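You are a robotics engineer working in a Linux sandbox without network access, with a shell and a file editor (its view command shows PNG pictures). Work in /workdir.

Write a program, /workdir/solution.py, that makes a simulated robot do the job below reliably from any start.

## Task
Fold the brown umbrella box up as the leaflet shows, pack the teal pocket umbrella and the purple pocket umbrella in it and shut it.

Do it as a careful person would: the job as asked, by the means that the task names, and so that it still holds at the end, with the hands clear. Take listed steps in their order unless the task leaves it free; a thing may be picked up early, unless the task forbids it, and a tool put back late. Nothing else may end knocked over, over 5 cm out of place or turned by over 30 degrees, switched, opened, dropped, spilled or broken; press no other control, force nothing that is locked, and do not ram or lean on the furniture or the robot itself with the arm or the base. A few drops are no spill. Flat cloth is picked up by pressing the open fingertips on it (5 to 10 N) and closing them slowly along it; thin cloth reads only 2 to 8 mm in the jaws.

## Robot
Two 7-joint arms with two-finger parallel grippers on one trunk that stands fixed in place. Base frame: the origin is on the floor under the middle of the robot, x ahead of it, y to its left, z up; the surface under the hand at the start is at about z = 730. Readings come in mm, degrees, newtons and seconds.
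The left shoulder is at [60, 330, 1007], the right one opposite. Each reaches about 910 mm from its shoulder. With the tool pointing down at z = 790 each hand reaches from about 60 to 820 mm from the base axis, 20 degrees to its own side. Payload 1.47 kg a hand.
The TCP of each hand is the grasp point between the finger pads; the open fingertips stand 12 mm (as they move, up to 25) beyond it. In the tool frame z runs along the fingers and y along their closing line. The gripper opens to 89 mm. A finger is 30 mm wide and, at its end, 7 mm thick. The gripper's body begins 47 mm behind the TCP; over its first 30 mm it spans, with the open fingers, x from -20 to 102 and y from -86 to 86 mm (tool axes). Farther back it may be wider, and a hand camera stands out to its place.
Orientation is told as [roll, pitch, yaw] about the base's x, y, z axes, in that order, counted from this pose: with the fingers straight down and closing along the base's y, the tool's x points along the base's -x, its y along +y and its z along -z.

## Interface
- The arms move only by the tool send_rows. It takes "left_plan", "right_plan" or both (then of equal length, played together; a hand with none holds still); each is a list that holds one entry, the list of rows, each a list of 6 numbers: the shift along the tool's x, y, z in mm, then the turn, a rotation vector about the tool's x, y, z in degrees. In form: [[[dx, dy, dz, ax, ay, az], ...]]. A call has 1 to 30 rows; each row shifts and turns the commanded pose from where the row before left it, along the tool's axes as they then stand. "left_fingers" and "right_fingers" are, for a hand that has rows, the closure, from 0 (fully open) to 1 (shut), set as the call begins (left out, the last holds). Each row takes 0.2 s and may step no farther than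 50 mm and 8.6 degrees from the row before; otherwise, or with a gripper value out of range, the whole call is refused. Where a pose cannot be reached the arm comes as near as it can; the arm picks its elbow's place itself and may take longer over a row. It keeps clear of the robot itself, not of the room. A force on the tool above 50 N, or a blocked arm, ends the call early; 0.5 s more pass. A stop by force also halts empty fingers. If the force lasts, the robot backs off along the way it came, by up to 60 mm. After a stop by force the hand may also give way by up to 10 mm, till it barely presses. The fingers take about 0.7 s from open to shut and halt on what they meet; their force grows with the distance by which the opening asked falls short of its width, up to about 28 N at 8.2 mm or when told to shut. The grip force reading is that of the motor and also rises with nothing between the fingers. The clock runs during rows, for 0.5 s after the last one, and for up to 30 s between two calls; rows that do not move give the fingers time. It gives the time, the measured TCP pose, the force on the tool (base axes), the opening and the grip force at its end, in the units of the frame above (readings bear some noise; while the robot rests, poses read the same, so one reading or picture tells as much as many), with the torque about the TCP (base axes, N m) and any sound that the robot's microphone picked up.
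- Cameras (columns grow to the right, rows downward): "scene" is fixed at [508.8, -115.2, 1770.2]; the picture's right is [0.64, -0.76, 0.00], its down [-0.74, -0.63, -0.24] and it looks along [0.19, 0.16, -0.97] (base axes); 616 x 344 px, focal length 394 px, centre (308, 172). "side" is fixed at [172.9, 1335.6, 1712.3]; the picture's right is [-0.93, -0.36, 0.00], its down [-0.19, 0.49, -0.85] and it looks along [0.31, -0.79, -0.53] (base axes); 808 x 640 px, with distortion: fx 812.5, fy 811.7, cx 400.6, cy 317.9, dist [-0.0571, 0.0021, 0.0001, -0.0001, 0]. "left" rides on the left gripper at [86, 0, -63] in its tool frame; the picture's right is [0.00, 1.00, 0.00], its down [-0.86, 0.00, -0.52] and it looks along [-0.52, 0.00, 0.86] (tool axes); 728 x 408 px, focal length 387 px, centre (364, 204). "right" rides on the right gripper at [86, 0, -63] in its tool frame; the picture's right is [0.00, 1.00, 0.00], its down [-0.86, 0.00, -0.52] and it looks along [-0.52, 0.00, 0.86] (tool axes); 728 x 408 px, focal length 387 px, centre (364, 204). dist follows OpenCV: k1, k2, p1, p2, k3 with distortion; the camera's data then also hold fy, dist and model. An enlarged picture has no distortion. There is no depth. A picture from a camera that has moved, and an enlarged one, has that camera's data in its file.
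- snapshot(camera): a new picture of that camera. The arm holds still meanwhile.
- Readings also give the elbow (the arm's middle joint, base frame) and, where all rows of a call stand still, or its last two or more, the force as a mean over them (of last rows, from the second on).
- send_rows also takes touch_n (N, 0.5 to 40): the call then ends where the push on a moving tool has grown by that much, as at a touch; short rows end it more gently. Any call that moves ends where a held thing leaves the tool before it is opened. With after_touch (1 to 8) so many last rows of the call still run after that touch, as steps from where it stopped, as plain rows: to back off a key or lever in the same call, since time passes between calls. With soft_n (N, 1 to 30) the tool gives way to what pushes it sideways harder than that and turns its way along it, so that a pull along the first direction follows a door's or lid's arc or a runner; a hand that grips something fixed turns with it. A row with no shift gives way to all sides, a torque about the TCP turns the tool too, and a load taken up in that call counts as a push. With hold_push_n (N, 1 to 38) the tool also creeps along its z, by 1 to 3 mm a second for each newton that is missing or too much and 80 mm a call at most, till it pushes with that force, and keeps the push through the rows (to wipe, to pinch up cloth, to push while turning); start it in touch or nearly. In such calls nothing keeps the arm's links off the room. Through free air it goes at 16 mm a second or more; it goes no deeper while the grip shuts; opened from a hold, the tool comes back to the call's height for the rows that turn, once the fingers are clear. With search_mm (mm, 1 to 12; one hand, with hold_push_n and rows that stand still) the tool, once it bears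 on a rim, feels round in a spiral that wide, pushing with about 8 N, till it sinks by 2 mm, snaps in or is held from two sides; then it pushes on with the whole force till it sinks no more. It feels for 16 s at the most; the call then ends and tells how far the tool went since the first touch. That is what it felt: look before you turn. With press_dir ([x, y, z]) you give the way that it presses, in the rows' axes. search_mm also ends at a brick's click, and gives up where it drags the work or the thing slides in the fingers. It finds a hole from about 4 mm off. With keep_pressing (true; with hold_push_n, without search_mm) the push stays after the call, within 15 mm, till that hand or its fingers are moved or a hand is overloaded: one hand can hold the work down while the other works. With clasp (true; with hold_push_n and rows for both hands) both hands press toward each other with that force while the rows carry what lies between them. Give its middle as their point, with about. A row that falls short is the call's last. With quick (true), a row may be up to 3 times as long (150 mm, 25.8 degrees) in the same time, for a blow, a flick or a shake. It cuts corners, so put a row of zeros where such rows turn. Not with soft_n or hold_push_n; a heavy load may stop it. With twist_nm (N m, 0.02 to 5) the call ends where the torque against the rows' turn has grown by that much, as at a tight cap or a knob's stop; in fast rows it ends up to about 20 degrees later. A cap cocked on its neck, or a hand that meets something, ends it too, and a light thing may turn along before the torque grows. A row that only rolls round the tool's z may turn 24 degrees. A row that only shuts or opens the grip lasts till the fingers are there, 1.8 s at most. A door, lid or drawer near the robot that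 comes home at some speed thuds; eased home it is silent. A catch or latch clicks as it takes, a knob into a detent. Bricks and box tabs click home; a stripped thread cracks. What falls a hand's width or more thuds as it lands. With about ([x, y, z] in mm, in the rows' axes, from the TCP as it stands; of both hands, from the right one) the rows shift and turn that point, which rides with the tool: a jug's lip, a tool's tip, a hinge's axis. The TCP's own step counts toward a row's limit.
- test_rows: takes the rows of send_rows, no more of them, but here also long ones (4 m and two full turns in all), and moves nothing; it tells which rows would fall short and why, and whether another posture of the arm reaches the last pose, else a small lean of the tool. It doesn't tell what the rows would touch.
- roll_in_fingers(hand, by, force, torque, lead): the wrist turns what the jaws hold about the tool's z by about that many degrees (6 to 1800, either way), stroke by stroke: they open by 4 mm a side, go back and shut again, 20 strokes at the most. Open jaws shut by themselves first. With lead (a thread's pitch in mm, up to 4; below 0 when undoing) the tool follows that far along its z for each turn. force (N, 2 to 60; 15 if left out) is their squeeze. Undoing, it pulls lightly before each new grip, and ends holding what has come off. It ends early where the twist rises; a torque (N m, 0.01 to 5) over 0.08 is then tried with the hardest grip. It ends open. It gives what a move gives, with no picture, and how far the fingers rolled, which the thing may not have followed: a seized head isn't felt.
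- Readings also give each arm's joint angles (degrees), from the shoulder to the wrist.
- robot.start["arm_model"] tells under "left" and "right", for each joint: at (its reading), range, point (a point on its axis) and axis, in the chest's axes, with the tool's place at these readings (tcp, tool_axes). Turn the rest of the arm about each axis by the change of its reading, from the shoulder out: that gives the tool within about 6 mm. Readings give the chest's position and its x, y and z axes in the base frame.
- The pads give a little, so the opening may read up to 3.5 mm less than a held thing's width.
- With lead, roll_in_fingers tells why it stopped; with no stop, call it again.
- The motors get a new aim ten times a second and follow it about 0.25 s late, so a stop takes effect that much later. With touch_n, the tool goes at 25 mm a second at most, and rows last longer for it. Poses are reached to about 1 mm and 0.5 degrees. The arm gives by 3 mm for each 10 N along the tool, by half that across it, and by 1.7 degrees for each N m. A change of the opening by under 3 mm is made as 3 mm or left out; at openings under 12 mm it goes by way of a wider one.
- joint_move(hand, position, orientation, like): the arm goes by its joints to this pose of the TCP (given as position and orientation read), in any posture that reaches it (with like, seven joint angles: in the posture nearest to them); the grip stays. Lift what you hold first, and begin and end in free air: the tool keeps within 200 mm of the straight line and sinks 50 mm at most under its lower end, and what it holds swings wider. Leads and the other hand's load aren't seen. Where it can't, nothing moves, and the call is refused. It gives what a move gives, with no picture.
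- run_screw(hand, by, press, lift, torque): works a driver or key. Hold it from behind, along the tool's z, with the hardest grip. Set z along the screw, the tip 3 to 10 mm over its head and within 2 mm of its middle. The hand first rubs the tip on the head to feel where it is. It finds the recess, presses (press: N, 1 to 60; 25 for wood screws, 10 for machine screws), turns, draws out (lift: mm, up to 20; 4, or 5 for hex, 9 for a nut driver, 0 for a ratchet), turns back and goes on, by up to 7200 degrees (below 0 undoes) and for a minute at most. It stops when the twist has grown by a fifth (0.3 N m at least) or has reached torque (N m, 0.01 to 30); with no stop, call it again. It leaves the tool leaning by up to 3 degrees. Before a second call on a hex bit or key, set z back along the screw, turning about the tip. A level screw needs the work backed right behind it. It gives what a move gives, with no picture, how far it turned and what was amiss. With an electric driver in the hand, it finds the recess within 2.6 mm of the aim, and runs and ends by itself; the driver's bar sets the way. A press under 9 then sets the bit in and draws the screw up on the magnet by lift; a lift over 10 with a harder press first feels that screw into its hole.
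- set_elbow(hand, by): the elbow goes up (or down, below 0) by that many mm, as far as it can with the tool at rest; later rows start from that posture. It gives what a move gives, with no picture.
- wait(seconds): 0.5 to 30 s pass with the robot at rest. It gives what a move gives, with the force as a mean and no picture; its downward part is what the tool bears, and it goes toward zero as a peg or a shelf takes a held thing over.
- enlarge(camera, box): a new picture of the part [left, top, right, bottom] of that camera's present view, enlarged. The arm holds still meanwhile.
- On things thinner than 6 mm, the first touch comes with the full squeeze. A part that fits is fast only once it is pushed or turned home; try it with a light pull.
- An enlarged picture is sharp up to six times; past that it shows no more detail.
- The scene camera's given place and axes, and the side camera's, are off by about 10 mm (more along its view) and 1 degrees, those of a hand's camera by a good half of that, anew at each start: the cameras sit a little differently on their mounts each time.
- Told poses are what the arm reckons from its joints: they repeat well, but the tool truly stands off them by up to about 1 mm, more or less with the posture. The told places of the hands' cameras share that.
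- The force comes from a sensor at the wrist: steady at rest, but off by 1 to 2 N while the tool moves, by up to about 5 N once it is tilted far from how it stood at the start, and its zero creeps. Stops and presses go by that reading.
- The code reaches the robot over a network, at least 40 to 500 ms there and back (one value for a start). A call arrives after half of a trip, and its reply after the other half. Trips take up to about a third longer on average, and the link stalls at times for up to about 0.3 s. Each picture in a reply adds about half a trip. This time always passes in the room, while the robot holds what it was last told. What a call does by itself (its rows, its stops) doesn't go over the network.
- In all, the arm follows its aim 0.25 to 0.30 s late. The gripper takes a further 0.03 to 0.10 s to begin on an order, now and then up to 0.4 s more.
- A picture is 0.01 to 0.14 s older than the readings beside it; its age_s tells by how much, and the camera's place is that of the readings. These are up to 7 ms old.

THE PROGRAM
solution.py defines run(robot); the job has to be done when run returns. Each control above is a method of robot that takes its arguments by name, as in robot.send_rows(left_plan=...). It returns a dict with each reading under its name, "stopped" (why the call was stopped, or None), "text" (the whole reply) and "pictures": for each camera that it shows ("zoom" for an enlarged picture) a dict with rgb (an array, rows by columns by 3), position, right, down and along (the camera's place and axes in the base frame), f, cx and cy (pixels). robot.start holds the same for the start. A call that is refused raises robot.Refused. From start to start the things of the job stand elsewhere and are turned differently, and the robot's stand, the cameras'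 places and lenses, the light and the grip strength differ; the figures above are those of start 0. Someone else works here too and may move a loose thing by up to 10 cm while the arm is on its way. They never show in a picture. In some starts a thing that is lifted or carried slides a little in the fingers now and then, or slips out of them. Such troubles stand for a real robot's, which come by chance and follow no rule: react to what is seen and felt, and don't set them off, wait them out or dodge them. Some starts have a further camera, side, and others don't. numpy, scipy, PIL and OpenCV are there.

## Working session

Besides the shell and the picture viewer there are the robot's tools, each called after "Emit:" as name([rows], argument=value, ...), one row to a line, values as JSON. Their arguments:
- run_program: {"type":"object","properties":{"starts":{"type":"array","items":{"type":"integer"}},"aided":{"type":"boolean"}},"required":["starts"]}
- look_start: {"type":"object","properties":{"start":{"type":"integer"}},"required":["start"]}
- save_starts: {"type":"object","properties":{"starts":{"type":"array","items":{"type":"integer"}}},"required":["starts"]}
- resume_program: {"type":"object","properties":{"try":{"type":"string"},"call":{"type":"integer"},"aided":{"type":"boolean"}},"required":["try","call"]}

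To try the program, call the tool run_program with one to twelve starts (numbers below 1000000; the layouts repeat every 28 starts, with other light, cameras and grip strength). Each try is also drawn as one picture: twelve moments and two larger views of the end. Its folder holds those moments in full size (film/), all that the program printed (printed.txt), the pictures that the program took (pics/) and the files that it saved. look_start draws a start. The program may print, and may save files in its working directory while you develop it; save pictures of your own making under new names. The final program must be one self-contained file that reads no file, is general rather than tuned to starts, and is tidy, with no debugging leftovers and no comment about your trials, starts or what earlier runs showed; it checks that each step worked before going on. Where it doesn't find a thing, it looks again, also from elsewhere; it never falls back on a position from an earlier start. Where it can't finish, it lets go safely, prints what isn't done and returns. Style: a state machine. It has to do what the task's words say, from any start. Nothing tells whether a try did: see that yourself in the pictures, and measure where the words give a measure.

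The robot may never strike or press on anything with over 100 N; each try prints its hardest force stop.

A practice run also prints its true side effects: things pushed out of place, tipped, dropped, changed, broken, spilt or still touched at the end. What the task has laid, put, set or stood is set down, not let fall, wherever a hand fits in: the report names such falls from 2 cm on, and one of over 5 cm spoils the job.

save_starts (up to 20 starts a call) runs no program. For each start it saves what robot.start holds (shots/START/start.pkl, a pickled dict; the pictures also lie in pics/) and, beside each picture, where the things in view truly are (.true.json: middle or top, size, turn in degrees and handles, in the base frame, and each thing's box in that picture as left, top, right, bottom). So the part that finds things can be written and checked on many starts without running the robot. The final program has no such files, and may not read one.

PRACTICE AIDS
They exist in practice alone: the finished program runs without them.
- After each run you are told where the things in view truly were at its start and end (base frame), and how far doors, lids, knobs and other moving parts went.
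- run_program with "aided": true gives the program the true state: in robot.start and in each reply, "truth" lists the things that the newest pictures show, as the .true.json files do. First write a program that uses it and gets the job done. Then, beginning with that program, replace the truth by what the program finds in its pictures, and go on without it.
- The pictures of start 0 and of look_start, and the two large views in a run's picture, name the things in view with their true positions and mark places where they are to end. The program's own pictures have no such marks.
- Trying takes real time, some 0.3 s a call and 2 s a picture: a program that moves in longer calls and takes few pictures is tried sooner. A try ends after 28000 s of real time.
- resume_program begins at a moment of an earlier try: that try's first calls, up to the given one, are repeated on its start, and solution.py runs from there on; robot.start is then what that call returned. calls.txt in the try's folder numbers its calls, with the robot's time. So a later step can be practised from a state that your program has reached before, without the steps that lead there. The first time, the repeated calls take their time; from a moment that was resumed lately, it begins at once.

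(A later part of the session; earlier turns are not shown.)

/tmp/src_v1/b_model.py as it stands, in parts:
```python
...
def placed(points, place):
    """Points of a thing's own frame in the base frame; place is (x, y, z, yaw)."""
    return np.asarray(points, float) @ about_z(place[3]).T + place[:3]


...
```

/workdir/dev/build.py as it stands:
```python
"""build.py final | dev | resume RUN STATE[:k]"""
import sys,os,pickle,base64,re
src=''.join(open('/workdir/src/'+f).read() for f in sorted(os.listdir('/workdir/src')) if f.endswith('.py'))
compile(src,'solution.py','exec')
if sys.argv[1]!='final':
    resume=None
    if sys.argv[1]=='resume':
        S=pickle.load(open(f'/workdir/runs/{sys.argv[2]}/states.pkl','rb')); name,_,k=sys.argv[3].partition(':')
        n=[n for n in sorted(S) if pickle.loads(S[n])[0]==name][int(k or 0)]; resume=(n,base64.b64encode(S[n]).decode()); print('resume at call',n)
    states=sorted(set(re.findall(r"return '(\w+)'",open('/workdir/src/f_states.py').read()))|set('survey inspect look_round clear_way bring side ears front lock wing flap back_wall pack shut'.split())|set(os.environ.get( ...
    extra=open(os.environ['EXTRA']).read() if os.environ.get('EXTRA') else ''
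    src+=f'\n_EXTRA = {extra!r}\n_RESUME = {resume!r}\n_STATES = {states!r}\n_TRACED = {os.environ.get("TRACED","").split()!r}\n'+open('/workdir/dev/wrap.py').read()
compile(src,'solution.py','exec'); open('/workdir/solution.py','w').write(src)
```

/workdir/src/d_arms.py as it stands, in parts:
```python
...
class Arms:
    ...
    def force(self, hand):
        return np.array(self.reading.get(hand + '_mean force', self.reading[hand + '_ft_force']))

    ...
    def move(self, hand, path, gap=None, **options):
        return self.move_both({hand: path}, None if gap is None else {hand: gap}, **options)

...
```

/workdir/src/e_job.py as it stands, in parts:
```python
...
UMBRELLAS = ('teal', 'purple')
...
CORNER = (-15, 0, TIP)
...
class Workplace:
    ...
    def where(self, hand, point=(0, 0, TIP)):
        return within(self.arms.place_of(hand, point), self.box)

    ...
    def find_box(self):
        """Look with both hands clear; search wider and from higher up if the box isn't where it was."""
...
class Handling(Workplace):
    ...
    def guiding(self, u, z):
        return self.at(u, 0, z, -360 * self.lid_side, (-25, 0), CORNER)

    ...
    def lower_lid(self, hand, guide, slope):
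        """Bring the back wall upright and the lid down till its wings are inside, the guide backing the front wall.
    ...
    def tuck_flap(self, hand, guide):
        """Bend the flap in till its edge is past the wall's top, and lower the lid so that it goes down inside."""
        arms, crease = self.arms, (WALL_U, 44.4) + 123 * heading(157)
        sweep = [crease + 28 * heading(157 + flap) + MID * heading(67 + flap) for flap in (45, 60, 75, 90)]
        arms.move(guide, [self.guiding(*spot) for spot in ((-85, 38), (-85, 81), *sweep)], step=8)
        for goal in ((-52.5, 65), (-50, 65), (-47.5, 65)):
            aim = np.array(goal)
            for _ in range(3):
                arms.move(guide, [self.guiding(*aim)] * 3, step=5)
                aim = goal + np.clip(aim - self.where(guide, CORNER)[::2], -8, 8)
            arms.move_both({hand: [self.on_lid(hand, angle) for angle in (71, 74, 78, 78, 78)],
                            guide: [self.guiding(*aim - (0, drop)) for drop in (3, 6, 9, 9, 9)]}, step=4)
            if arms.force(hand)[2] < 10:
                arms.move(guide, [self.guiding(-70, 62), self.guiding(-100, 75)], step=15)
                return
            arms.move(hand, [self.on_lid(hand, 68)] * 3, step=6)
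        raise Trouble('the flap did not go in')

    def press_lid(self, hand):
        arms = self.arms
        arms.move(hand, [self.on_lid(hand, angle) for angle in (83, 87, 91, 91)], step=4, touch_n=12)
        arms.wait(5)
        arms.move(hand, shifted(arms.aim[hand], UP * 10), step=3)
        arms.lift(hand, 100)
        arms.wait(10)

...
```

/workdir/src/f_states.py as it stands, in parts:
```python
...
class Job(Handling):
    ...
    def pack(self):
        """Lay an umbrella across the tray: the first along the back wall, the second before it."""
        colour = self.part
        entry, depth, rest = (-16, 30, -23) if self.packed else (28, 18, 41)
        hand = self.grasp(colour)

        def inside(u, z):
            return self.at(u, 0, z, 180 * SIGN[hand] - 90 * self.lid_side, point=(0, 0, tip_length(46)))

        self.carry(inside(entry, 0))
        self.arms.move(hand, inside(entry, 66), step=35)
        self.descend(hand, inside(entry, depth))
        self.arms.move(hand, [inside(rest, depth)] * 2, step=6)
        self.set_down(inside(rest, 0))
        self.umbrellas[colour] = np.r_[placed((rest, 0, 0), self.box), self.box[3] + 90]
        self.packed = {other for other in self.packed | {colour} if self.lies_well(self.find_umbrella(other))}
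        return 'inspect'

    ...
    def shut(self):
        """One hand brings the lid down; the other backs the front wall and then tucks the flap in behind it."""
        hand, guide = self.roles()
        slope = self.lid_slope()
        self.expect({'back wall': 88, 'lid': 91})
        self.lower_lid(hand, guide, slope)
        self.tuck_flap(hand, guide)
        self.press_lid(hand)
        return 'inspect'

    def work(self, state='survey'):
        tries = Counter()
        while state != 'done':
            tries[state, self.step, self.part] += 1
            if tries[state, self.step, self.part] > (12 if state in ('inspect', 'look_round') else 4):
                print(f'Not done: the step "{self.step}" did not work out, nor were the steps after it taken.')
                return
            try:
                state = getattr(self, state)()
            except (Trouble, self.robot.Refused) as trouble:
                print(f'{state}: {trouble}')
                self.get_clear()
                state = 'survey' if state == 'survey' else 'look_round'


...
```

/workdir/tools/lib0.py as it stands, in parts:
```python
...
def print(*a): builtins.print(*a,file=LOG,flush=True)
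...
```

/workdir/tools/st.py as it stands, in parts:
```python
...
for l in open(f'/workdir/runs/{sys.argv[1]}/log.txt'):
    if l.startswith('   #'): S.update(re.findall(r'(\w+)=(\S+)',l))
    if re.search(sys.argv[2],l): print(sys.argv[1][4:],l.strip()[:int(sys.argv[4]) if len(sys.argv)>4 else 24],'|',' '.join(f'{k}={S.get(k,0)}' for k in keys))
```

```bash
cd /workdir && n=$(grep -n "==== pack" runs/038_start134/log.txt | head -1 | cut -d: -f1); sed -n "$((n-8)),$((n+150))p" runs/038_start134/log.txt | cut -c1-200
```

```text
let_go(right)
   #242 t603 R -22.1,6.1,79.6 F-0.1,0.6,0.7 g0 box=473,-89,731/90/0
==== inspect call 242 t603 cpu13 J 42,-1,-15,121,-0,60,117 | 13,8,7,136,41,36,76
find_box()
   #243 t605 L 215.2,-0.0,206.6 F0.2,-0.9,-0.7 g89 R -99.8,0.1,177.5 F-0.1,0.4,-0.4 g89 
   #244 pic left 
   #245 pic right 
   fit 474.0,-88.9,730.2,90.5 err 0.1,-1.0/0.5 sure sd 0.3,0.2,0.2 ag 1.00,1.00 bw=46(+0) lid=5(-0) f=64(-1) lbe=89(-1) lwg=85(+1) rbe=88(-2) rwg=86(+1)
==== pack call 245 t605 cpu13 teal
grasp(teal)
find_umbrella(teal)
   #246 t611 L 351.1,-143.6,187.0 F-0.2,-1.1,-0.3 g89 R -100.2,0.0,177.2 F0.0,0.3,-0.2 g89 
   #247 pic left 
   -> [574.  263.4 730.2 359.1] err 0.0,0.4/-0.9
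   #248 t614 L 351.5,-102.3,58.9 F0.6,-1.4,-1.1 g70 
   #249 t617 L 351.5,-102.4,14.6 F0.3,-1.1,-0.9 g70 
   #250 t619 L 351.4,-102.4,9.9 F0.4,-1.0,-0.6 g46 
carry(474,-61,753,0,0,180)
   #251 t623 L 27.6,0.9,188.6 F0.5,-0.6,-2.5 g46 R -231.8,0.9,176.8 F0.0,0.5,-0.1 g89 teal=473,-61,919/0/0
   #252 t625 L 28.1,0.8,65.6 F-0.0,-1.1,-2.4 g46 teal=473,-61,796/0/0
   #253 t629 L 28.3,0.3,16.8 F0.4,-1.1,-2.5 g46 STOP touch box=474,-89,731/90/0 teal=474,-60,747/0/0
get_clear()
carry(574,263,763,0,0,179)
   #254 t633 L 350.6,-102.6,189.7 F0.6,-1.2,-2.4 g46 R -100.1,-0.2,176.8 F-0.1,0.5,0.2 g89 teal=574,262,920/-1/0
set_down(574,263,755,0,0,179)
   #255 t640 L 351.4,-102.3,70.2 F0.8,-0.7,-2.6 g46 teal=574,263,801/-1/0
   #256 t644 L 351.3,-102.3,13.6 F0.7,-1.5,-2.0 g46 STOP touch teal=574,263,744/-1/0
   #257 t646 L 351.2,-102.5,14.6 F0.5,-1.1,-0.7 g51 
   #258 t648 L 351.1,-102.1,59.0 F0.5,-1.2,-0.8 g51 
   #259 t650 L 350.5,-103.0,189.7 F0.2,-1.2,-0.9 g51 
let_go(left)
   #260 t651 L 350.3,-102.6,219.6 F0.7,-0.9,-1.2 g51 
let_go(right)
   #261 t653 R -99.8,-0.2,207.1 F-0.2,0.4,-0.1 g89 
==== look_round call 261 t653 cpu14 teal
find_umbrella(teal)
   #262 t654 L 351.8,-144.3,187.5 F1.0,-1.1,-1.2 g89 R -100.8,0.2,176.5 F0.0,0.4,0.3 g89 
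   #263 pic left 
   -> [574.1 263.3 730.2 359.1] err 0.1,0.3/0.1
find_umbrella(purple)
   #264 t659 L 215.0,0.2,207.0 F0.5,-1.3,-0.8 g89 R -156.9,-133.2,186.3 F-0.2,0.6,-0.1 g89 
   #265 pic right 
   -> [ 567.5 -244.   730.2  337.1] err 0.1,1.1/0.1
==== inspect call 265 t659 cpu14 J 38,-1,-12,121,-0,60,117 | 4,18,6,100,-2,62,10
find_box()
   #266 t664 L 215.2,-0.0,207.0 F0.6,-1.1,-1.2 g89 R -100.6,0.1,176.6 F0.0,0.4,0.0 g89 
   #267 pic left 
   #268 pic right 
   fit 474.6,-89.1,730.2,90.5 err -0.1,-0.6/0.5 sure sd 0.3,0.2,0.2 ag 1.00,1.00 bw=46(+1) lid=5(-1) f=63(-2) lbe=89(-1) lwg=86(+2) rbe=88(-2) rwg=86(+1)
==== pack call 268 t664 cpu14 teal
grasp(teal)
find_umbrella(teal)
   #269 t670 L 351.7,-144.3,187.7 F0.7,-1.0,-0.7 g89 R -100.4,0.2,176.5 F-0.2,0.3,-0.1 g89 
   #270 pic left 
   -> [574.5 263.5 730.2 358.9] err 0.5,0.5/-0.1
   #271 t672 L 352.1,-103.5,59.9 F0.4,-1.3,-0.5 g70 
   #272 t675 L 352.4,-103.3,13.9 F0.2,-1.4,-0.7 g70 
   #273 t677 L 352.0,-103.3,9.6 F0.4,-1.0,-0.5 g46 teal=574,264,744/-1/0
carry(474,-61,753,0,0,180)
   #274 t682 L 28.1,-0.2,189.8 F0.6,-1.4,-2.5 g46 R -232.5,2.1,175.9 F0.0,0.4,-0.3 g89 teal=474,-61,924/1/0
   #275 t684 L 28.1,-1.3,65.8 F0.8,-1.4,-2.5 g46 teal=474,-61,800/1/0
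   #276 t687 L 28.2,-0.6,17.0 F0.5,-1.0,-2.2 g46 teal=474,-61,751/1/0
   #277 t689 L 41.2,-0.9,18.0 F0.5,-1.2,-2.3 g46 bw=45 lbe=86 rbe=85 box=474,-88,731/91/0 teal=474,-48,752/1/0
set_down(474,-48,753,0,0,180)
   #278 t691 L 40.9,-1.2,12.9 F1.1,-1.6,-1.6 g46 STOP touch box=475,-88,731/91/0 teal=474,-48,747/1/0
   #279 t692 L 41.1,-1.1,13.6 F1.0,-1.6,-0.7 g51 
   #280 t694 L 41.5,-0.3,58.7 F0.5,-0.9,-1.1 g51 
   #281 t696 L 41.2,-0.0,188.7 F0.5,-1.5,-0.8 g51 
find_umbrella(teal)
   #282 t700 L 301.5,-0.4,197.4 F0.6,-1.0,-0.8 g51 R 40.7,-41.3,187.5 F-0.4,0.6,-0.1 g89 
   #283 pic right 
   -> [472.9 -46.8 730.2   1.1] err -1.0,1.2/0.1
==== inspect call 283 t700 cpu14 J 32,-7,-16,127,-2,60,108 | 21,15,12,105,-4,61,34
find_box()
   #284 t704 L 214.6,-0.6,207.2 F0.6,-1.1,-0.6 g89 R -100.4,0.0,176.6 F0.1,0.5,-0.3 g89 
   #285 pic left 
   #286 pic right 
   fit 475.4,-88.0,730.2,91.0 err -0.0,-0.4/-0.0 sure sd 0.3,0.2,0.1 ag 1.00,1.00 bw=43(-2) lid=8(+2) f=65(-0) lbe=89(+3) lwg=86(+2) rbe=88(+2) rwg=87(+2)
==== pack call 286 t704 cpu15 purple
grasp(purple)
find_umbrella(purple)
   #287 t710 L 215.0,0.5,207.8 F0.3,-1.1,-0.8 g89 R -158.1,-131.0,187.6 F-0.1,0.7,-0.1 g89 
   #288 pic right 
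   -> [ 567.5 -244.2  730.2  337.3] err 0.2,1.0/0.3
   #289 t713 R -158.1,-90.3,60.1 F0.0,0.3,-0.1 g70 
   #290 t716 R -157.6,-90.1,14.9 F-0.1,0.6,0.1 g70 
   #291 t718 R -157.9,-89.8,9.9 F-0.2,0.5,0.1 g46 purple=567,-244,744/-23/0
carry(476,-104,753,0,0,-179)
   #292 t721 L 243.4,0.4,207.4 F0.5,-1.2,-0.8 g89 R -15.5,-0.5,71.7 F0.0,0.3,-1.6 g46 purple=476,-104,806/1/0
   #293 t722 R -15.9,-0.5,65.9 F0.1,0.7,-1.6 g46 purple=476,-104,800/1/0
   #294 t725 R -16.3,-0.5,29.7 F0.1,0.6,-1.7 g46 purple=476,-104,764/1/0
   #295 t727 R -22.5,-0.2,30.1 F0.0,0.4,-1.8 g46 purple=476,-110,764/1/0
set_down(476,-111,753,0,0,-179)
   #296 t729 R -22.7,-1.0,12.8 F0.1,0.6,0.3 g46 STOP touch lid=5 box=475,-89,731/91/0 teal=474,-49,747/1/0 purple=476,-111,747/1/0
   #297 t731 R -22.8,-0.7,13.3 F0.1,0.7,-0.1 g50 bw=39 iw=94 lbe=84 rbe=84 box=474,-92,731/91/0 teal=474,-50,747/1/0 purple=476,-113,747/1/0
   #298 t733 R -22.9,-0.5,58.3 F-0.2,0.7,-0.2 g51 teal=474,-55,747/1/0 purple=476,-114,747/1/0
   #299 t735 R -22.6,-0.6,188.7 F-0.2,0.3,-0.4 g51 
find_umbrella(purple)
   #300 t736 L 236.6,-0.5,206.6 F0.4,-1.2,-0.8 g89 R -23.3,-42.3,187.4 F0.2,0.6,0.0 g89 
   #301 pic right 
   -> [ 474.5 -112.3  730.2    0.7] err -1.5,1.7/-0.3
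find_umbrella(teal)
   #302 t739 L 301.0,-1.0,206.6 F0.7,-1.6,-1.1 g89 R 40.9,-39.9,187.2 F0.0,0.7,-0.3 g89 
   #303 pic right 
   -> [472.2 -53.3 730.2   0.4] err -1.8,1.8/-0.6
==== inspect call 303 t739 cpu15 J 30,-7,-14,128,-2,59,108 | 21,15,12,105,-3,61,34
find_box()
   #304 t743 L 214.3,-0.1,206.7 F0.6,-1.3,-0.8 g89 R -99.7,0.1,177.6 F0.1,0.6,0.1 g89 
   #305 pic left 
   #306 pic right 
   fit 474.7,-91.9,730.2,91.1 err 0.0,-0.7/0.1 sure sd 0.3,0.2,0.1 ag 1.00,1.00 bw=41(+1) lid=3(-2) f=63(-2) lbe=89(+5) lwg=87(+3) rbe=87(+3) rwg=87(+3)
==== shut call 306 t743 cpu15 None
lower_lid(left right 43)
   #307 t748 L 239.9,-0.1,70.0 F0.4,-1.4,-0.9 g0 R -99.3,0.0,53.6 F0.0,0.6,0.8 g0 
   #308 t750 R -89.9,-0.4,26.9 F-0.1,0.7,1.1 g0 
   #309 t752 R -78.7,-0.8,27.3 F-0.9,0.7,1.1 g0 box=474,-89,731/91/0 teal=474,-51,747/1/0 purple=476,-110,747/1/0
   #310 t765 L -6.8,-0.0,82.0 F0.5,-0.9,1.5 g0 bw=91 lwg=87 lid=67 rwg=87 purple=476,-111,747/1/0
   #311 t774 R -81.3,-0.7,27.2 F-1.2,0.7,0.8 g0 lid=68 purple=476,-110,747/1/0
get_clear()
let_go(left)
   #312 t776 L -5.7,0.4,111.8 F1.6,-1.3,-0.5 g0 bw=87 lwg=86 lid=57 rwg=86
let_go(right)
   #313 t777 R -81.2,0.4,94.6 F0.1,0.5,0.6 g0 bw=88
==== look_round call 313 t777 cpu16 None
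==== inspect call 313 t777 cpu16 J 46,29,-0,94,0,57,136 | 13,4,-2,136,39,42,70
find_box()
   #314 t780 L 215.1,1.5,207.2 F0.7,-1.3,-0.4 g88 R -99.5,-0.5,177.7 F0.0,0.4,0.0 g89 bw=50 lwg=84 lid=38 rwg=85 box=474,-88,731/91/0
   #315 pic left 
   #316 pic right 
   fit 474.9,-88.1,730.2,90.8 err -0.1,-0.9/-0.2 UNSURE sd 0.3,0.2,0.2 ag 0.05,0.69 bw=90(+40) lid=90(+52) f=64(-1) lbe=89(+5) lwg=87(+3) rbe=87(+3) rwg=87(+2)
   fit 474.7,-88.1,730.2,90.9 err -0.1,-0.7/-0.1 sure sd 0.3,0.2,0.2 ag 0.75,1.00 bw=52(+2) lid=38(-0) f=64(-1) lbe=89(+5) lwg=87(+3) rbe=87(+3) rwg=87(+2)
==== shut call 316 t780 cpu16 None
lower_lid(left right 89)
   #317 t785 L 148.7,0.0,63.4 F0.7,-1.3,-0.5 g0 R -99.0,-1.0,53.6 F0.2,0.6,1.0 g0 lbe=90 rbe=90
   #318 t787 R -90.1,-1.1,27.5 F0.0,0.4,0.9 g0 
   #319 t789 R -78.4,-0.7,27.4 F-0.9,0.5,0.9 g0 box=474,-84,731/91/0 teal=474,-47,747/1/0 purple=476,-106,747/1/0
   #320 t797 L -5.5,-0.1,81.2 F1.1,-0.4,0.3 g0 bw=91 lwg=87 lid=68 rwg=87 box=474,-85,731/91/0 purple=476,-107,747/1/0
tuck_flap(left right)
   #321 t801 R -72.8,-1.0,60.4 F-1.1,1.3,2.3 g0 bw=86 f=80 lid=73 purple=476,-106,747/1/0
   #322 t803 R -66.8,-1.1,58.2 F-2.3,0.7,1.7 g0 bw=84 f=92 lid=74
   #323 t805 R -66.4,-1.2,58.1 F-2.7,0.7,1.1 g0 f=93
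   #324 t806 R -66.3,-1.2,58.1 F-2.6,0.6,1.1 g0 box=474,-84,731/91/0
   #325 t809 L -11.1,-1.1,67.5 F4.5,0.6,4.2 g0 R -67.0,-0.6,48.3 F-5.4,-0.5,1.0 g0 bw=86 lid=82
   #326 t811 R -113.9,-0.5,67.9 F0.2,0.8,1.0 g0 f=91 lid=83
press_lid(left)
   #327 t814 L -13.7,-0.9,45.3 F1.2,-0.8,2.8 g0 bw=88 f=87 lid=93 box=475,-84,731/91/0
   #328 t820 L -13.8,-0.8,44.8 F0.9,-1.2,2.2 g0 f=86
   #329 t822 L -13.1,-0.1,52.9 F0.4,-1.5,-1.0 g0 lid=94
   #330 t824 L -13.0,-0.8,153.6 F1.0,-1.4,-1.3 g0 
   #331 t834 L -13.1,-0.7,153.2 F0.9,-1.4,-1.0 g0 
==== inspect call 331 t834 cpu16 J 58,28,-15,90,8,62,132 | 12,8,-4,136,41,41,63
find_box()
   #332 t837 L 215.9,0.7,206.9 F1.1,-1.2,-0.8 g89 R -100.3,-1.6,176.6 F0.1,0.6,0.1 g89 
   #333 pic left 
   #334 pic right 
   fit 475.0,-83.8,730.2,90.7 err 0.2,-0.0/-0.3 sure sd 0.2,0.2,0.2 ag 1.00,1.00 bw=87(-0) lid=93(-1) f=64(-22) lbe=89(-1) lwg=87(-1) rbe=87(-3) rwg=87(-1)
   #335 pic scene bw=88 f=86 fw=89 iw=94 lbe=90 lfe=90 ls=89 lwg=87 lid=94 rbe=90 rfe=90 rs=89 rwg=87 wt=86 box=475,-84,731/91/0 teal=474,-47,747/1/0 purple=476,-106,747/1/0
END t837
```

```bash
cd /workdir && cat > tools/jumps.py <<'E'
"""jumps.py RUNGLOB : unexplained moves of things, and slides in the fingers"""
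import sys,re,glob,numpy as np
for d in sorted(glob.glob('/workdir/runs/'+sys.argv[1]+'*')):
    try: L=open(d+'/log.txt').read().split('\n')
    except: continue
    S={}; ctx=''; state=''; held=None
    for l in L:
        if l.startswith('===='): state=l.split()[1]
        elif l and not l.startswith(' '): ctx=l[:24]
        if not l.startswith('   #'): continue
        for k,v in re.findall(r'(box|teal|purple)=(\S+)',l):
            p=np.array([float(x) for x in re.split('[,/]',v)])
            if k in S:
                dd=np.linalg.norm(p[:2]-S[k][:2]); da=abs((p[3]-S[k][3]+180)%360-180)
                if (dd>14 or da>6 or (k!='box' and p[4]>3)) and not (k=='box' and ctx.startswith('slide')) and not (k!='box' and (ctx.startswith(('carry','slide')) and p[4]<=3)):
                    print(d.split('/')[-1],state,ctx,l.split()[0],k,S[k],'->',p)
            S[k]=p
E
python3 tools/jumps.py 03 | cut -c1-200 | head -40; grep "send_rows J" runs/038_start151/log.txt | cut -c1-250; ls runs | cut -d_ -f1 | uniq -c | tail -12
```

```text
031_start14 pack find_umbrella(teal) #246 teal [488. 275. 744.   5.   0.] -> [434. -74. 800.   1.   0.]
032_start11 shut find_box() #302 box [470.  15. 731. -90.   0.] -> [479.  30. 731. -83.   0.]
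032_start11 shut find_box() #302 teal [469.  33. 747.   1.   0.] -> [476.  48. 747.   7.   0.]
032_start11 shut find_box() #302 purple [469. -21. 747.   0.   0.] -> [482.  -4. 747.   7.   0.]
032_start11 shut find_box() #319 box [470.   3. 731. -90.   0.] -> [477.  17. 731. -85.   0.]
032_start11 shut find_box() #319 teal [469.  21. 747.   0.   0.] -> [476.  35. 747.   5.   0.]
032_start11 shut find_box() #319 purple [469. -30. 747.   0.   0.] -> [479. -16. 747.   6.   0.]
032_start11 shut find_box() #327 box [477.  17. 731. -85.   0.] -> [485.  31. 731. -80.   0.]
032_start11 shut find_box() #327 teal [476.  35. 747.   5.   0.] -> [481.  49. 747.  10.   0.]
032_start11 shut find_box() #327 purple [479. -16. 747.   6.   0.] -> [489.  -1. 747.  11.   0.]
032_start17 shut find_box() #310 box [471. -14. 731.  90.   0.] -> [480. -28. 731.  84.   0.]
032_start17 shut find_box() #310 teal [471.  22. 747.   0.   0.] -> [483.   5. 747.  -6.   0.]
032_start17 shut find_box() #310 purple [471. -34. 747.   0.   0.] -> [478. -48. 747.  -6.   0.]
032_start17 shut find_box() #318 box [480. -26. 731.  84.   0.] -> [488. -40. 731.  78.   0.]
032_start17 shut find_box() #318 teal [483.   7. 747.  -6.   0.] -> [495.  -8. 747. -12.   0.]
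032_start17 shut find_box() #318 purple [478. -46. 747.  -6.   0.] -> [484. -60. 747. -12.   0.]
032_start17 shut find_box() #335 box [468.  -8. 731.  90.   0.] -> [477. -20. 731.  84.   0.]
032_start17 shut find_box() #335 teal [468.  25. 747.   0.   0.] -> [480.  13. 747.  -6.   0.]
032_start21 shut find_box() #302 box [519. -93. 731.  90.   0.] -> [ 530. -105.  732.   85.    0.]
032_start21 shut find_box() #302 teal [517. -56. 747.   0.   0.] -> [532. -68. 747.  -5.   0.]
032_start21 shut find_box() #302 purple [ 520. -115.  747.    0.    0.] -> [ 528. -127.  747.   -5.    0.]
032_start21 shut find_box() #317 box [ 531. -103.  731.   85.    0.] -> [ 540. -114.  731.   80.    0.]
032_start21 shut find_box() #317 teal [532. -66. 747.  -5.   0.] -> [544. -76. 747. -10.   0.]
032_start21 shut find_box() #342 box [519. -89. 731.  90.   0.] -> [ 531. -100.  731.   84.    0.]
032_start21 shut find_box() #342 teal [517. -51. 747.   0.   0.] -> [532. -62. 747.  -6.   0.]
032_start21 shut find_box() #342 purple [ 519. -108.  747.    0.    0.] -> [ 528. -120.  747.   -6.    0.]
032_start3 shut find_box() #329 box [522.  74. 731. -90.   0.] -> [531.  91. 731. -85.   0.]
032_start3 shut find_box() #329 teal [522.  93. 747.   0.   0.] -> [529. 111. 747.   5.   0.]
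032_start3 shut find_box() #329 purple [520.  38. 747.   0.   0.] -> [532.  58. 747.   5.   0.]
032_start3 shut find_box() #346 box [519.  65. 731. -90.   0.] -> [527.  82. 732. -85.   0.]
032_start3 shut find_box() #346 teal [519.  85. 747.   0.   0.] -> [525. 102. 747.   5.   0.]
032_start3 shut find_box() #346 purple [517.  32. 747.   0.   0.] -> [528.  49. 747.   5.   0.]
032_start3 shut find_box() #354 box [527.  84. 731. -85.   0.] -> [533. 101. 731. -81.   0.]
032_start3 shut find_box() #354 teal [525. 104. 747.   5.   0.] -> [530. 121. 747.   9.   0.]
032_start3 shut find_box() #354 purple [528.  51. 747.   5.   0.] -> [536.  68. 747.   9.   0.]
032_start5 shut find_box() #302 box [469.  74. 731. -90.   0.] -> [481.  89. 731. -83.   0.]
032_start5 shut find_box() #302 teal [470.  93. 747.   0.   0.] -> [479. 108. 747.   7.   0.]
032_start5 shut find_box() #302 purple [468.  38. 747.   0.   0.] -> [484.  58. 747.   7.   0.]
032_start5 shut find_box() #319 box [468.  65. 731. -90.   0.] -> [479.  80. 731. -84.   0.]
032_start5 shut find_box() #319 teal [469.  84. 747.   0.   0.] -> [477.  99. 747.   6.   0.]
   #2 t11 L -65.4,363.8,280.2 F0.0,0.1,-0.1 g89 R -102.3,-155.6,259.7 F0.1,-0.3,0.0 g89 send_rows J 19,-20,-2,128,-0,72,-24 | 16,-20,-10,131,-4,69,-169 
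      1 024
      1 025
      1 026
      1 027
      1 028
      1 029
      1 030
      6 031
      8 032
      8 033
     12 034
      8 038
```

```bash
cd /workdir && for r in 033 034 038; do python3 tools/jumps.py $r | cut -c1-160 | head -14; done
```

```text
(no output)
```

```bash
cd /workdir && cat > tools/seq.py <<'E'
"""seq.py RUNGLOB : the states of each run, troubles and the end"""
import sys,re,glob
for d in sorted(glob.glob('/workdir/runs/'+sys.argv[1]+'*')):
    try: L=open(d+'/log.txt').read().split('\n')
    except: continue
    seq=[l.split()[1] for l in L if l.startswith('====')]
    s=' '.join(x for x in seq if x!='inspect')
    for a,b in (('side bring side ears ears front lock wing wing look_round','A'),('side side ears ears front lock wing wing look_round','A0'),('bring flap back_wall pack pack shut','B')): s=s.replace(a,b)
    S={}
    for l in L:
        if l.startswith('   #'): S.update(re.findall(r'(\w+)=(\S+)',l))
    pr=open(d+'/printed.txt').read().strip().replace('\n',' | ')[:200]
    print(d.split('/')[-1][4:],s,'|',L[-2][:9],'uns',sum('UNSURE' in l for l in L),' '.join(f'{k}={S.get(k)}' for k in 'bw lid f wt iw'.split()) if 'bw' in S else '',pr)
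E
python3 tools/seq.py 034; python3 tools/seq.py 038
```

```text
start100 survey A B | END t636 uns 0 bw=90 lid=94 f=86 wt=86 iw=93 
start101 survey A B | END t708 uns 0 bw=87 lid=96 f=84 wt=88 iw=92 
start102 survey A bring bring bring bring B | END t742 uns 0 bw=88 lid=95 f=84 wt=84 iw=95 
start103 survey side bring A0 B | END t673 uns 0 bw=89 lid=94 f=86 wt=88 iw=91 
start104 survey A B shut look_round shut look_round shut look_round | END t675 uns 4 bw=85 lid=79 f=88 wt=87 iw=92 shut: a pose is out of reach | shut: a pose is out of reach | shut: a pose is out of reach | Not done: the step "shut" did not work out, nor were the steps after it taken.
start105 survey A B | END t680 uns 0 bw=88 lid=95 f=85 wt=86 iw=93 
start106 survey A B look_round shut look_round shut look_round shut look_round | END t696 uns 4 bw=69 lid=38 f=66 wt=86 iw=93 shut: sabotage | shut: the wings did not go in | shut: the wings did not go in | shut: the wings did not go in | Not done: the step "shut" did not work out, nor were the steps after it taken.
start107 survey A B | END t640 uns 0 bw=89 lid=94 f=86 wt=86 iw=93 
start108 survey A B | END t635 uns 0 bw=89 lid=94 f=86 wt=85 iw=94 
start109 survey A B shut look_round shut look_round shut look_round | END t743 uns 4 bw=65 lid=44 f=60 wt=87 iw=92 shut: the wings did not go in | shut: the wings did not go in | shut: the wings did not go in | Not done: the step "shut" did not work out, nor were the steps after it taken.
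start110 survey A B | END t611 uns 0 bw=88 lid=95 f=85 wt=84 iw=95 
start111 survey A B shut look_round shut look_round shut look_round | END t753 uns 4 bw=85 lid=79 f=88 wt=88 iw=91 shut: a pose is out of reach | shut: a pose is out of reach | shut: a pose is out of reach | Not done: the step "shut" did not work out, nor were the steps after it taken.
start123 survey A B look_round shut shut shut | END t832 uns 21 bw=52 lid=55 f=0 wt=85 iw=94 shut: sabotage | Not done: the step "shut" did not work out, nor were the steps after it taken.
start127 survey A B look_round shut | END t660 uns 1 bw=87 lid=95 f=85 wt=85 iw=94 shut: sabotage
start134 survey A bring flap back_wall pack look_round pack pack shut look_round shut | END t837 uns 1 bw=88 lid=94 f=86 wt=86 iw=94 pack: a finger met something on its way down | shut: sabotage
start151 survey A B | END t743 uns 0 bw=87 lid=93 f=86 wt=84 iw=95 
start154 survey A B look_round shut | END t776 uns 1 bw=87 lid=93 f=86 wt=87 iw=92 shut: sabotage
start162 survey A B look_round shut | END t655 uns 1 bw=87 lid=94 f=86 wt=86 iw=93 shut: sabotage
start179 survey A B | END t713 uns 0 bw=87 lid=94 f=86 wt=84 iw=95 
start22 survey A B look_round shut | END t634 uns 1 bw=87 lid=94 f=86 wt=86 iw=93 shut: sabotage
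```

```bash
cd /workdir && n=$(grep -n "==== bring" runs/034_start102/log.txt | sed -n 2p | cut -d: -f1); sed -n "$((n-3)),$((n+62))p" runs/034_start102/log.txt | cut -c1-190
```

```text
   #193 pic left 
   #194 pic right 
   fit 419.5,-29.4,730.0,1.6 err -1.5,-0.4/0.6 sure sd 0.2,0.4,0.1 ag 1.00,1.00 lbe=91(-1) lwg=82(-2) rbe=90(+1) rwg=86(+2)
==== bring call 194 t412 cpu13 None
slide(left 270 415,59,730,-90 100)
   #195 t415 L -63.8,-0.5,61.1 F-0.1,0.1,-0.3 g40 
   #196 t418 L -62.8,-0.1,17.2 F-0.4,0.2,-0.1 g40 
   #197 t420 L -62.7,-0.2,16.3 F-0.5,0.1,-0.1 g10 fw=90 iw=96 wt=85 box=420,-29,732/1/0
   #198 t424 L -1.4,151.4,16.2 F-0.9,0.4,-0.3 g10 box=415,58,732/-89/0
let_go(left)
   #199 t425 L -62.8,0.1,17.1 F0.2,-0.4,-0.1 g39 fw=89 iw=95 wt=84 box=416,59,732/-89/0
   #200 t426 L -62.5,-0.2,94.8 F0.2,-0.5,-0.4 g39 
==== inspect call 200 t426 cpu13 J 18,-1,12,139,1,42,30 | 18,-5,4,131,0,54,111
find_box()
   #201 t430 L -100.6,0.4,177.4 F0.3,-0.4,-0.2 g89 R 215.0,0.2,205.6 F0.5,-0.0,-0.4 g89 
   #202 pic left 
   #203 pic right 
   fit 415.4,58.7,730.0,-89.2 err 0.3,-0.6/-0.2 sure sd 0.3,0.2,0.1 ag 0.99,0.91 lbe=89(-2) lwg=85(+1) rbe=90(+1) rwg=86(+2)
   fit 415.4,58.7,730.0,-89.2 err 0.3,-0.6/-0.2 sure sd 0.3,0.2,0.1 ag 1.00,0.92 lbe=87(-4) lwg=85(+1) rbe=90(+1) rwg=17(-67)
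==== bring call 203 t430 cpu13 right
slide(left 270 409,-33,730,0 100)
   #204 t434 L -62.8,-0.0,61.1 F-0.1,-0.7,-0.5 g40 
   #205 t437 L -63.2,0.1,17.0 F0.1,-0.4,-0.1 g40 
   #206 t439 L -63.0,0.2,16.2 F-0.0,-0.5,0.1 g10 fw=90 iw=96 wt=85 box=416,58,732/-89/0
   #207 t443 L 90.1,-70.6,16.3 F-0.0,-0.2,-0.2 g10 box=409,-31,732/0/0
let_go(left)
   #208 t445 L -62.6,-0.6,17.2 F-0.4,-0.1,-0.2 g39 fw=89 iw=95 wt=84 box=409,-32,732/0/0
   #209 t446 L -62.8,-0.9,94.9 F-0.4,-0.1,-0.2 g39 
==== inspect call 209 t446 cpu13 J 46,8,6,128,-1,44,143 | 20,-13,6,134,1,59,114
find_box()
   #210 t448 L 29.2,135.3,176.8 F-0.3,-0.2,-0.1 g89 R 30.1,-135.2,175.6 F-0.3,-0.4,-0.2 g89 
   #211 pic left 
   #212 pic right 
   fit 407.7,-33.0,730.0,0.4 err -1.3,-1.0/0.4 sure sd 0.2,0.4,0.2 ag 0.98,0.78 lbe=90(-1) lwg=82(-2) rbe=90(+1) rwg=23(-61)
   fit 407.7,-32.9,730.0,0.5 err -1.3,-0.9/0.5 sure sd 0.3,0.4,0.1 ag 1.00,1.00 lbe=90(-1) lwg=82(-2) rbe=90(+1) rwg=87(+3)
==== bring call 212 t448 cpu14 None
slide(left 270 415,59,730,-90 100)
   #213 t451 L -63.1,-0.2,60.0 F-0.4,-0.6,-0.2 g40 
   #214 t454 L -62.9,0.3,16.6 F-0.3,-0.4,0.0 g40 
   #215 t456 L -62.9,0.2,15.9 F-0.4,-0.2,-0.1 g10 fw=90 iw=96 rbe=89 wt=85 box=408,-32,732/0/0
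   #216 t460 L 7.1,155.8,15.8 F-0.0,-0.4,-0.4 g10 lwg=83 box=414,60,732/-90/0
let_go(left)
   #217 t461 L -63.0,-0.1,16.8 F0.5,-0.2,-0.4 g39 fw=89 iw=95 wt=84 box=414,60,731/-90/0
   #218 t462 L -62.1,0.5,96.0 F0.5,-0.2,-0.3 g39 
==== inspect call 218 t462 cpu14 J 19,-1,11,139,0,42,31 | 18,-7,5,134,0,54,112
find_box()
   #219 t466 L -99.6,0.3,176.6 F0.2,-0.6,-0.5 g89 R 215.6,0.9,206.0 F0.2,-0.1,0.2 g89 
   #220 pic left 
   #221 pic right 
   fit 413.6,60.1,730.0,-89.5 err -0.1,-0.4/0.5 sure sd 0.3,0.2,0.1 ag 1.00,0.79 lbe=89(-3) lwg=85(+1) rbe=90(+1) rwg=87(+3)
   fit 413.6,60.1,730.0,-89.5 err -0.1,-0.4/0.5 sure sd 0.3,0.2,0.1 ag 1.00,0.86 lbe=88(-4) lwg=85(+1) rbe=90(+1) rwg=75(-9)
==== bring call 221 t466 cpu15 right
slide(left 270 409,-33,730,0 100)
   #222 t471 L -62.6,-0.7,59.7 F-0.0,-0.6,-0.1 g40 
   #223 t473 L -63.4,-0.9,16.5 F0.2,-0.1,-0.2 g40 
   #224 t475 L -63.2,-1.0,15.7 F0.3,-0.3,0.1 g10 fw=90 iw=96 wt=85 box=414,60,732/-89/0
   #225 t479 L 93.4,-68.3,15.6 F-0.6,-0.8,2.6 g10 box=409,-31,732/0/0
let_go(left)
   #226 t481 L -63.5,0.6,16.1 F-0.2,-0.1,0.2 g39 fw=89 iw=95 wt=84 box=408,-31,732/0/0
   #227 t482 L -62.7,0.3,94.8 F-0.3,-0.2,-0.3 g39 
==== inspect call 227 t482 cpu15 J 44,8,8,128,-2,44,144 | 19,-13,7,134,1,59,115
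find_box()
   #228 t484 L 30.4,135.9,176.6 F-0.1,-0.4,0.1 g89 R 31.2,-136.2,175.3 F-0.0,-0.1,-0.2 g89 
   #229 pic left 
   #230 pic right 
   fit 407.3,-31.7,730.0,0.9 err -0.7,-0.7/0.9 sure sd 0.2,0.4,0.1 ag 1.00,0.97 lbe=90(-1) lwg=81(-2) rbe=90(+1) rwg=84(+0)
```

```bash
cd /workdir && cp -r src /tmp/src_v2 && python3 - <<'E'
import re
def sub(f,a,b):
    s=open(f).read(); assert s.count(a)==1,(f,a,s.count(a)); open(f,'w').write(s.replace(a,b))
F='src/f_states.py'; J='src/e_job.py'
sub(F,"""        self.lower_lid(hand, guide, slope)
        self.tuck_flap(hand, guide)
        self.press_lid(hand)
""","""        try:
            self.lower_lid(hand, guide, slope)
            self.tuck_flap(hand, guide)
        finally:
            self.withdraw(guide)
        self.press_lid(hand)
""")
sub(J,"""            if arms.force(hand)[2] < 10:
                arms.move(guide, [self.guiding(-70, 62), self.guiding(-100, 75)], step=15)
                return
""","""            if arms.force(hand)[2] < 10:
                return
""")
sub(J,"""    def press_lid(self, hand):
""","""    def withdraw(self, guide):
        \"\"\"Take the guide away from the front wall before it rises, or it would bend the flap back.\"\"\"
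        z = self.where(guide, CORNER)[2]
        if z < 100:
            self.arms.move(guide, [self.guiding(-80, z + 6), self.guiding(-115, z + 18)], step=15)

    def press_lid(self, hand):
""")
sub(F,"(-16, 30, -23) if self.packed else (28, 18, 41)","(-16, 30, -23) if self.packed else (28, 24, 41)")
sub(F,"""        self.umbrellas[colour] = np.r_[placed((rest, 0, 0), self.box), self.box[3] + 90]
""","""        self.umbrellas[colour] = np.r_[placed((rest, 0, 0), self.box), self.box[3] + 90]
        self.find_box()
""")
sub(J,"else 72\n","else 76\n")
sub(F,"""            if tries[state, self.step, self.part] > (12 if state in ('inspect', 'look_round') else 4):
                print(f'Not done: the step "{self.step}" did not work out, nor were the steps after it taken.')
                return
""","""            if tries[state, self.step, self.part] > (16 if state in ('inspect', 'look_round') else 6):
                print(f'Gave up at the step "{self.step}". Not done: {", ".join(self.undone())}.')
                return
""")
sub(F,"""    def work(self, state='survey'):
""","""    def undone(self):
        folding = [] if self.step in ('pack', 'shut') else ['folding the box']
        packing = [f'packing the {colour} umbrella' for colour in UMBRELLAS if colour not in self.packed]
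        return folding + packing + ['shutting the box']

    def work(self, state='survey'):
""")
E
python3 dev/build.py dev && python3 dev/fake.py 3 | tail -5
```

```text
shut: the flap did not go in
3 t 548 calls 246 pics 61  -1 [] {}
```

Emit:
run_program(starts=[1000,1001,1002,1003,1004,1005,1006,1007,1008,1009,1010,1011], aided=true)

```text
start 1000: the program ran to its end; ended at 607 s after 309 calls; force stops 0; side effects: none; picture: runs/039_start1000/film.png
truly, at the start (base frame, mm): brown umbrella box middle [537.0, -94.0, 731.0], turned -108.0 degrees; teal pocket umbrella middle [578.0, 220.0, 744.0], turned -73.0 degrees; brown umbrella box inside top [539.0, -95.0, 733.0], turned -108.0 degrees; purple pocket umbrella middle [549.0, -369.0, 744.0], turned -85.0 degrees; brown umbrella box right side middle [498.0, -211.0, 731.0], turned to 0.0 degrees (shut 90.0, open 0.0); brown umbrella box right front ear middle [413.0, -182.0, 731.0], turned to -0.0 degrees (shut 90.0, open 0.0); brown umbrella box right back ear middle [582.0, -238.0, 731.0], turned to 0.0 degrees (shut 90.0, open 0.0); brown umbrella box front wall middle [453.0, -66.0, 731.0], turned to -0.0 degrees (shut 90.0, open 0.0); brown umbrella box wall top middle [430.0, -58.0, 731.0], turned to -0.0 degrees (shut 90.0, open 0.0); brown umbrella box inner wall middle [406.0, -51.0, 731.0], turned to 0.0 degrees (shut 90.0, open 0.0); brown umbrella box back wall middle [621.0, -122.0, 731.0], turned to -0.0 degrees (shut 90.0, open 0.0); brown umbrella box right lid wing middle [667.0, -256.0, 731.0], turned to 0.0 degrees (shut 90.0, open 0.0); brown umbrella box left front ear middle [490.0, 51.0, 731.0], turned to -0.0 degrees (shut 90.0, open 0.0); brown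 umbrella box lid middle [700.0, -148.0, 731.0], turned to -0.0 degrees (shut 90.0, open 0.0); brown umbrella box left side middle [576.0, 23.0, 731.0], turned to 0.0 degrees (shut 90.0, open 0.0); brown umbrella box left back ear middle [659.0, -5.0, 731.0], turned to 0.0 degrees (shut 90.0, open 0.0)
truly, at the end (base frame, mm): brown umbrella box middle [469.0, 64.0, 731.0], turned -180.0 degrees; teal pocket umbrella middle [469.0, 84.0, 747.0], turned -90.0 degrees; brown umbrella box inside top [469.0, 62.0, 733.0], turned -180.0 degrees; purple pocket umbrella middle [468.0, 28.0, 747.0], turned -90.0 degrees; brown umbrella box wall top middle [469.0, 127.0, 775.0], turned to 86.6 degrees (shut 90.0, open 0.0); brown umbrella box lid flap middle [469.0, 119.0, 757.0], turned to 86.2 degrees (shut 90.0, open 0.0); brown umbrella box front wall middle [469.0, 131.0, 753.0], turned to 89.3 degrees (shut 90.0, open 0.0); brown umbrella box inner wall middle [469.0, 124.0, 754.0], turned to 92.4 degrees (shut 90.0, open 0.0); brown umbrella box lid middle [469.0, 57.0, 774.0], turned to 93.3 degrees (shut 90.0, open 0.0); brown umbrella box right front ear middle [395.0, 127.0, 753.0], turned to 89.5 degrees (shut 90.0, open 0.0); brown umbrella box left front ear middle [544.0, 128.0, 753.0], turned to 89.5 degrees (shut 90.0, open 0.0); brown umbrella box right lid wing middle [372.0, 59.0, 758.0], turned to 87.4 degrees (shut 90.0, open 0.0); brown umbrella box left lid wing middle [567.0, 60.0, 758.0], turned to 87.3 degrees (shut 90.0, open 0.0); brown umbrella box right side middle [368.0, 64.0, 753.0], turned to 89.3 degrees (shut 90.0, open 0.0); brown umbrella box left side middle [571.0, 64.0, 753.0], turned to 89.1 degrees (shut 90.0, open 0.0); brown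 umbrella box back wall middle [470.0, -4.0, 753.0], turned to 87.0 degrees (shut 90.0, open 0.0)
truly, parts that move: brown umbrella box right side turns from 90 (shut) to 0 (open) degrees: 0 at the start, 0 to 140.8 on the way, 89.3 at the end; brown umbrella box right front ear turns from 90 (shut) to 0 (open) degrees: -0 at the start, -13.5 to 134.8 on the way, 89.5 at the end; brown umbrella box right back ear turns from 90 (shut) to 0 (open) degrees: 0 at the start, -13.5 to 154.6 on the way, 89.5 at the end; brown umbrella box front wall turns from 90 (shut) to 0 (open) degrees: -0 at the start, -0 to 90.7 on the way, 89.3 at the end; brown umbrella box wall top turns from 90 (shut) to 0 (open) degrees: -0 at the start, -0 to 97.6 on the way, 86.6 at the end; brown umbrella box inner wall turns from 90 (shut) to 0 (open) degrees: 0 at the start, 0 to 109.3 on the way, 92.4 at the end; brown umbrella box back wall turns from 90 (shut) to 0 (open) degrees: -0 at the start, -0.1 to 90.6 on the way, 87 at the end; brown umbrella box right lid wing turns from 90 (shut) to 0 (open) degrees: 0 at the start, 0 to 144 on the way, 87.4 at the end

start 1001: the program ran to its end; ended at 639 s after 312 calls; force stops 0; side effects: none; picture: runs/039_start1001/film.png
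truly, at the start (base frame, mm): brown umbrella box middle [598.0, -4.0, 731.0], turned -65.0 degrees; teal pocket umbrella middle [607.0, 290.0, 744.0], turned -116.0 degrees; brown umbrella box inside top [599.0, -3.0, 733.0], turned -65.0 degrees; purple pocket umbrella middle [612.0, -245.0, 744.0], turned -116.0 degrees; brown umbrella box left side middle [545.0, 107.0, 731.0], turned to 0.0 degrees (shut 90.0, open 0.0); brown umbrella box inner wall middle [473.0, -63.0, 731.0], turned to 0.0 degrees (shut 90.0, open 0.0); brown umbrella box left front ear middle [463.0, 68.0, 731.0], turned to -0.0 degrees (shut 90.0, open 0.0); brown umbrella box left back ear middle [624.0, 144.0, 731.0], turned to 0.0 degrees (shut 90.0, open 0.0); brown umbrella box wall top middle [495.0, -53.0, 731.0], turned to -0.0 degrees (shut 90.0, open 0.0); brown umbrella box right front ear middle [569.0, -154.0, 731.0], turned to -0.0 degrees (shut 90.0, open 0.0); brown umbrella box front wall middle [518.0, -42.0, 731.0], turned to -0.0 degrees (shut 90.0, open 0.0); brown umbrella box left lid wing middle [707.0, 172.0, 731.0], turned to 0.0 degrees (shut 90.0, open 0.0); brown umbrella box right side middle [650.0, -115.0, 731.0], turned to 0.0 degrees (shut 90.0, open 0.0); brown umbrella box back wall middle [677.0, 34.0, 731.0], turned to -0.0 degrees (shut 90.0, open 0.0); brown umbrella box lid middle [752.0, 69.0, 731.0], turned to -0.0 degrees (shut 90.0, open 0.0)
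truly, at the end (base frame, mm): brown umbrella box middle [521.0, -90.0, 731.0], turned 0.0 degrees; teal pocket umbrella middle [520.0, -55.0, 747.0], turned -90.0 degrees; brown umbrella box inside top [521.0, -89.0, 733.0], turned 0.0 degrees; purple pocket umbrella middle [522.0, -110.0, 747.0], turned -90.0 degrees; brown umbrella box wall top middle [521.0, -154.0, 775.0], turned to 85.9 degrees (shut 90.0, open 0.0); brown umbrella box lid flap middle [521.0, -146.0, 756.0], turned to 88.4 degrees (shut 90.0, open 0.0); brown umbrella box front wall middle [521.0, -157.0, 753.0], turned to 89.3 degrees (shut 90.0, open 0.0); brown umbrella box inner wall middle [521.0, -150.0, 754.0], turned to 93.1 degrees (shut 90.0, open 0.0); brown umbrella box lid middle [521.0, -85.0, 774.0], turned to 91.5 degrees (shut 90.0, open 0.0); brown umbrella box right front ear middle [596.0, -153.0, 753.0], turned to 89.5 degrees (shut 90.0, open 0.0); brown umbrella box left front ear middle [447.0, -154.0, 753.0], turned to 89.5 degrees (shut 90.0, open 0.0); brown umbrella box right lid wing middle [619.0, -87.0, 758.0], turned to 87.3 degrees (shut 90.0, open 0.0); brown umbrella box left lid wing middle [423.0, -88.0, 758.0], turned to 87.3 degrees (shut 90.0, open 0.0); brown umbrella box right side middle [623.0, -90.0, 753.0], turned to 89.2 degrees (shut 90.0, open 0.0); brown umbrella box left side middle [419.0, -91.0, 753.0], turned to 89.0 degrees (shut 90.0, open 0.0); brown umbrella box back wall middle [521.0, -23.0, 753.0], turned to 88.9 degrees (shut 90.0, open 0.0)
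truly, parts that move: brown umbrella box left side turns from 90 (shut) to 0 (open) degrees: 0 at the start, 0 to 141.7 on the way, 89 at the end; brown umbrella box inner wall turns from 90 (shut) to 0 (open) degrees: 0 at the start, 0 to 108.7 on the way, 93.1 at the end; brown umbrella box left front ear turns from 90 (shut) to 0 (open) degrees: -0 at the start, -15.3 to 135.3 on the way, 89.5 at the end; brown umbrella box left back ear turns from 90 (shut) to 0 (open) degrees: 0 at the start, -15.3 to 154.9 on the way, 84.5 at the end; brown umbrella box wall top turns from 90 (shut) to 0 (open) degrees: -0 at the start, -0 to 97.1 on the way, 85.9 at the end; brown umbrella box right front ear turns from 90 (shut) to 0 (open) degrees: -0 at the start, -18.7 to 134.2 on the way, 89.5 at the end; brown umbrella box front wall turns from 90 (shut) to 0 (open) degrees: -0 at the start, -0 to 90.7 on the way, 89.3 at the end; brown umbrella box left lid wing turns from 90 (shut) to 0 (open) degrees: 0 at the start, 0 to 144.1 on the way, 87.3 at the end

start 1002: the program ran to its end; ended at 619 s after 309 calls; force stops 0; side effects: none; picture: runs/039_start1002/film.png
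truly, at the start (base frame, mm): brown umbrella box middle [545.0, -7.0, 731.0], turned -68.0 degrees; teal pocket umbrella middle [574.0, 263.0, 744.0], turned -90.0 degrees; brown umbrella box inside top [546.0, -6.0, 733.0], turned -68.0 degrees; purple pocket umbrella middle [567.0, -245.0, 744.0], turned -113.0 degrees; brown umbrella box left side middle [498.0, 107.0, 731.0], turned to 0.0 degrees (shut 90.0, open 0.0); brown umbrella box left front ear middle [415.0, 73.0, 731.0], turned to -0.0 degrees (shut 90.0, open 0.0); brown umbrella box left back ear middle [579.0, 140.0, 731.0], turned to 0.0 degrees (shut 90.0, open 0.0); brown umbrella box right front ear middle [507.0, -155.0, 731.0], turned to -0.0 degrees (shut 90.0, open 0.0); brown umbrella box front wall middle [463.0, -40.0, 731.0], turned to -0.0 degrees (shut 90.0, open 0.0); brown umbrella box wall top middle [440.0, -50.0, 731.0], turned to -0.0 degrees (shut 90.0, open 0.0); brown umbrella box inner wall middle [417.0, -59.0, 731.0], turned to 0.0 degrees (shut 90.0, open 0.0); brown umbrella box left lid wing middle [663.0, 163.0, 731.0], turned to 0.0 degrees (shut 90.0, open 0.0); brown umbrella box back wall middle [626.0, 26.0, 731.0], turned to -0.0 degrees (shut 90.0, open 0.0); brown umbrella box right side middle [591.0, -121.0, 731.0], turned to 0.0 degrees (shut 90.0, open 0.0); brown umbrella box lid middle [703.0, 57.0, 731.0], turned to -0.0 degrees (shut 90.0, open 0.0); brown umbrella box right back ear middle [672.0, -88.0, 731.0], turned to 0.0 degrees (shut 90.0, open 0.0)
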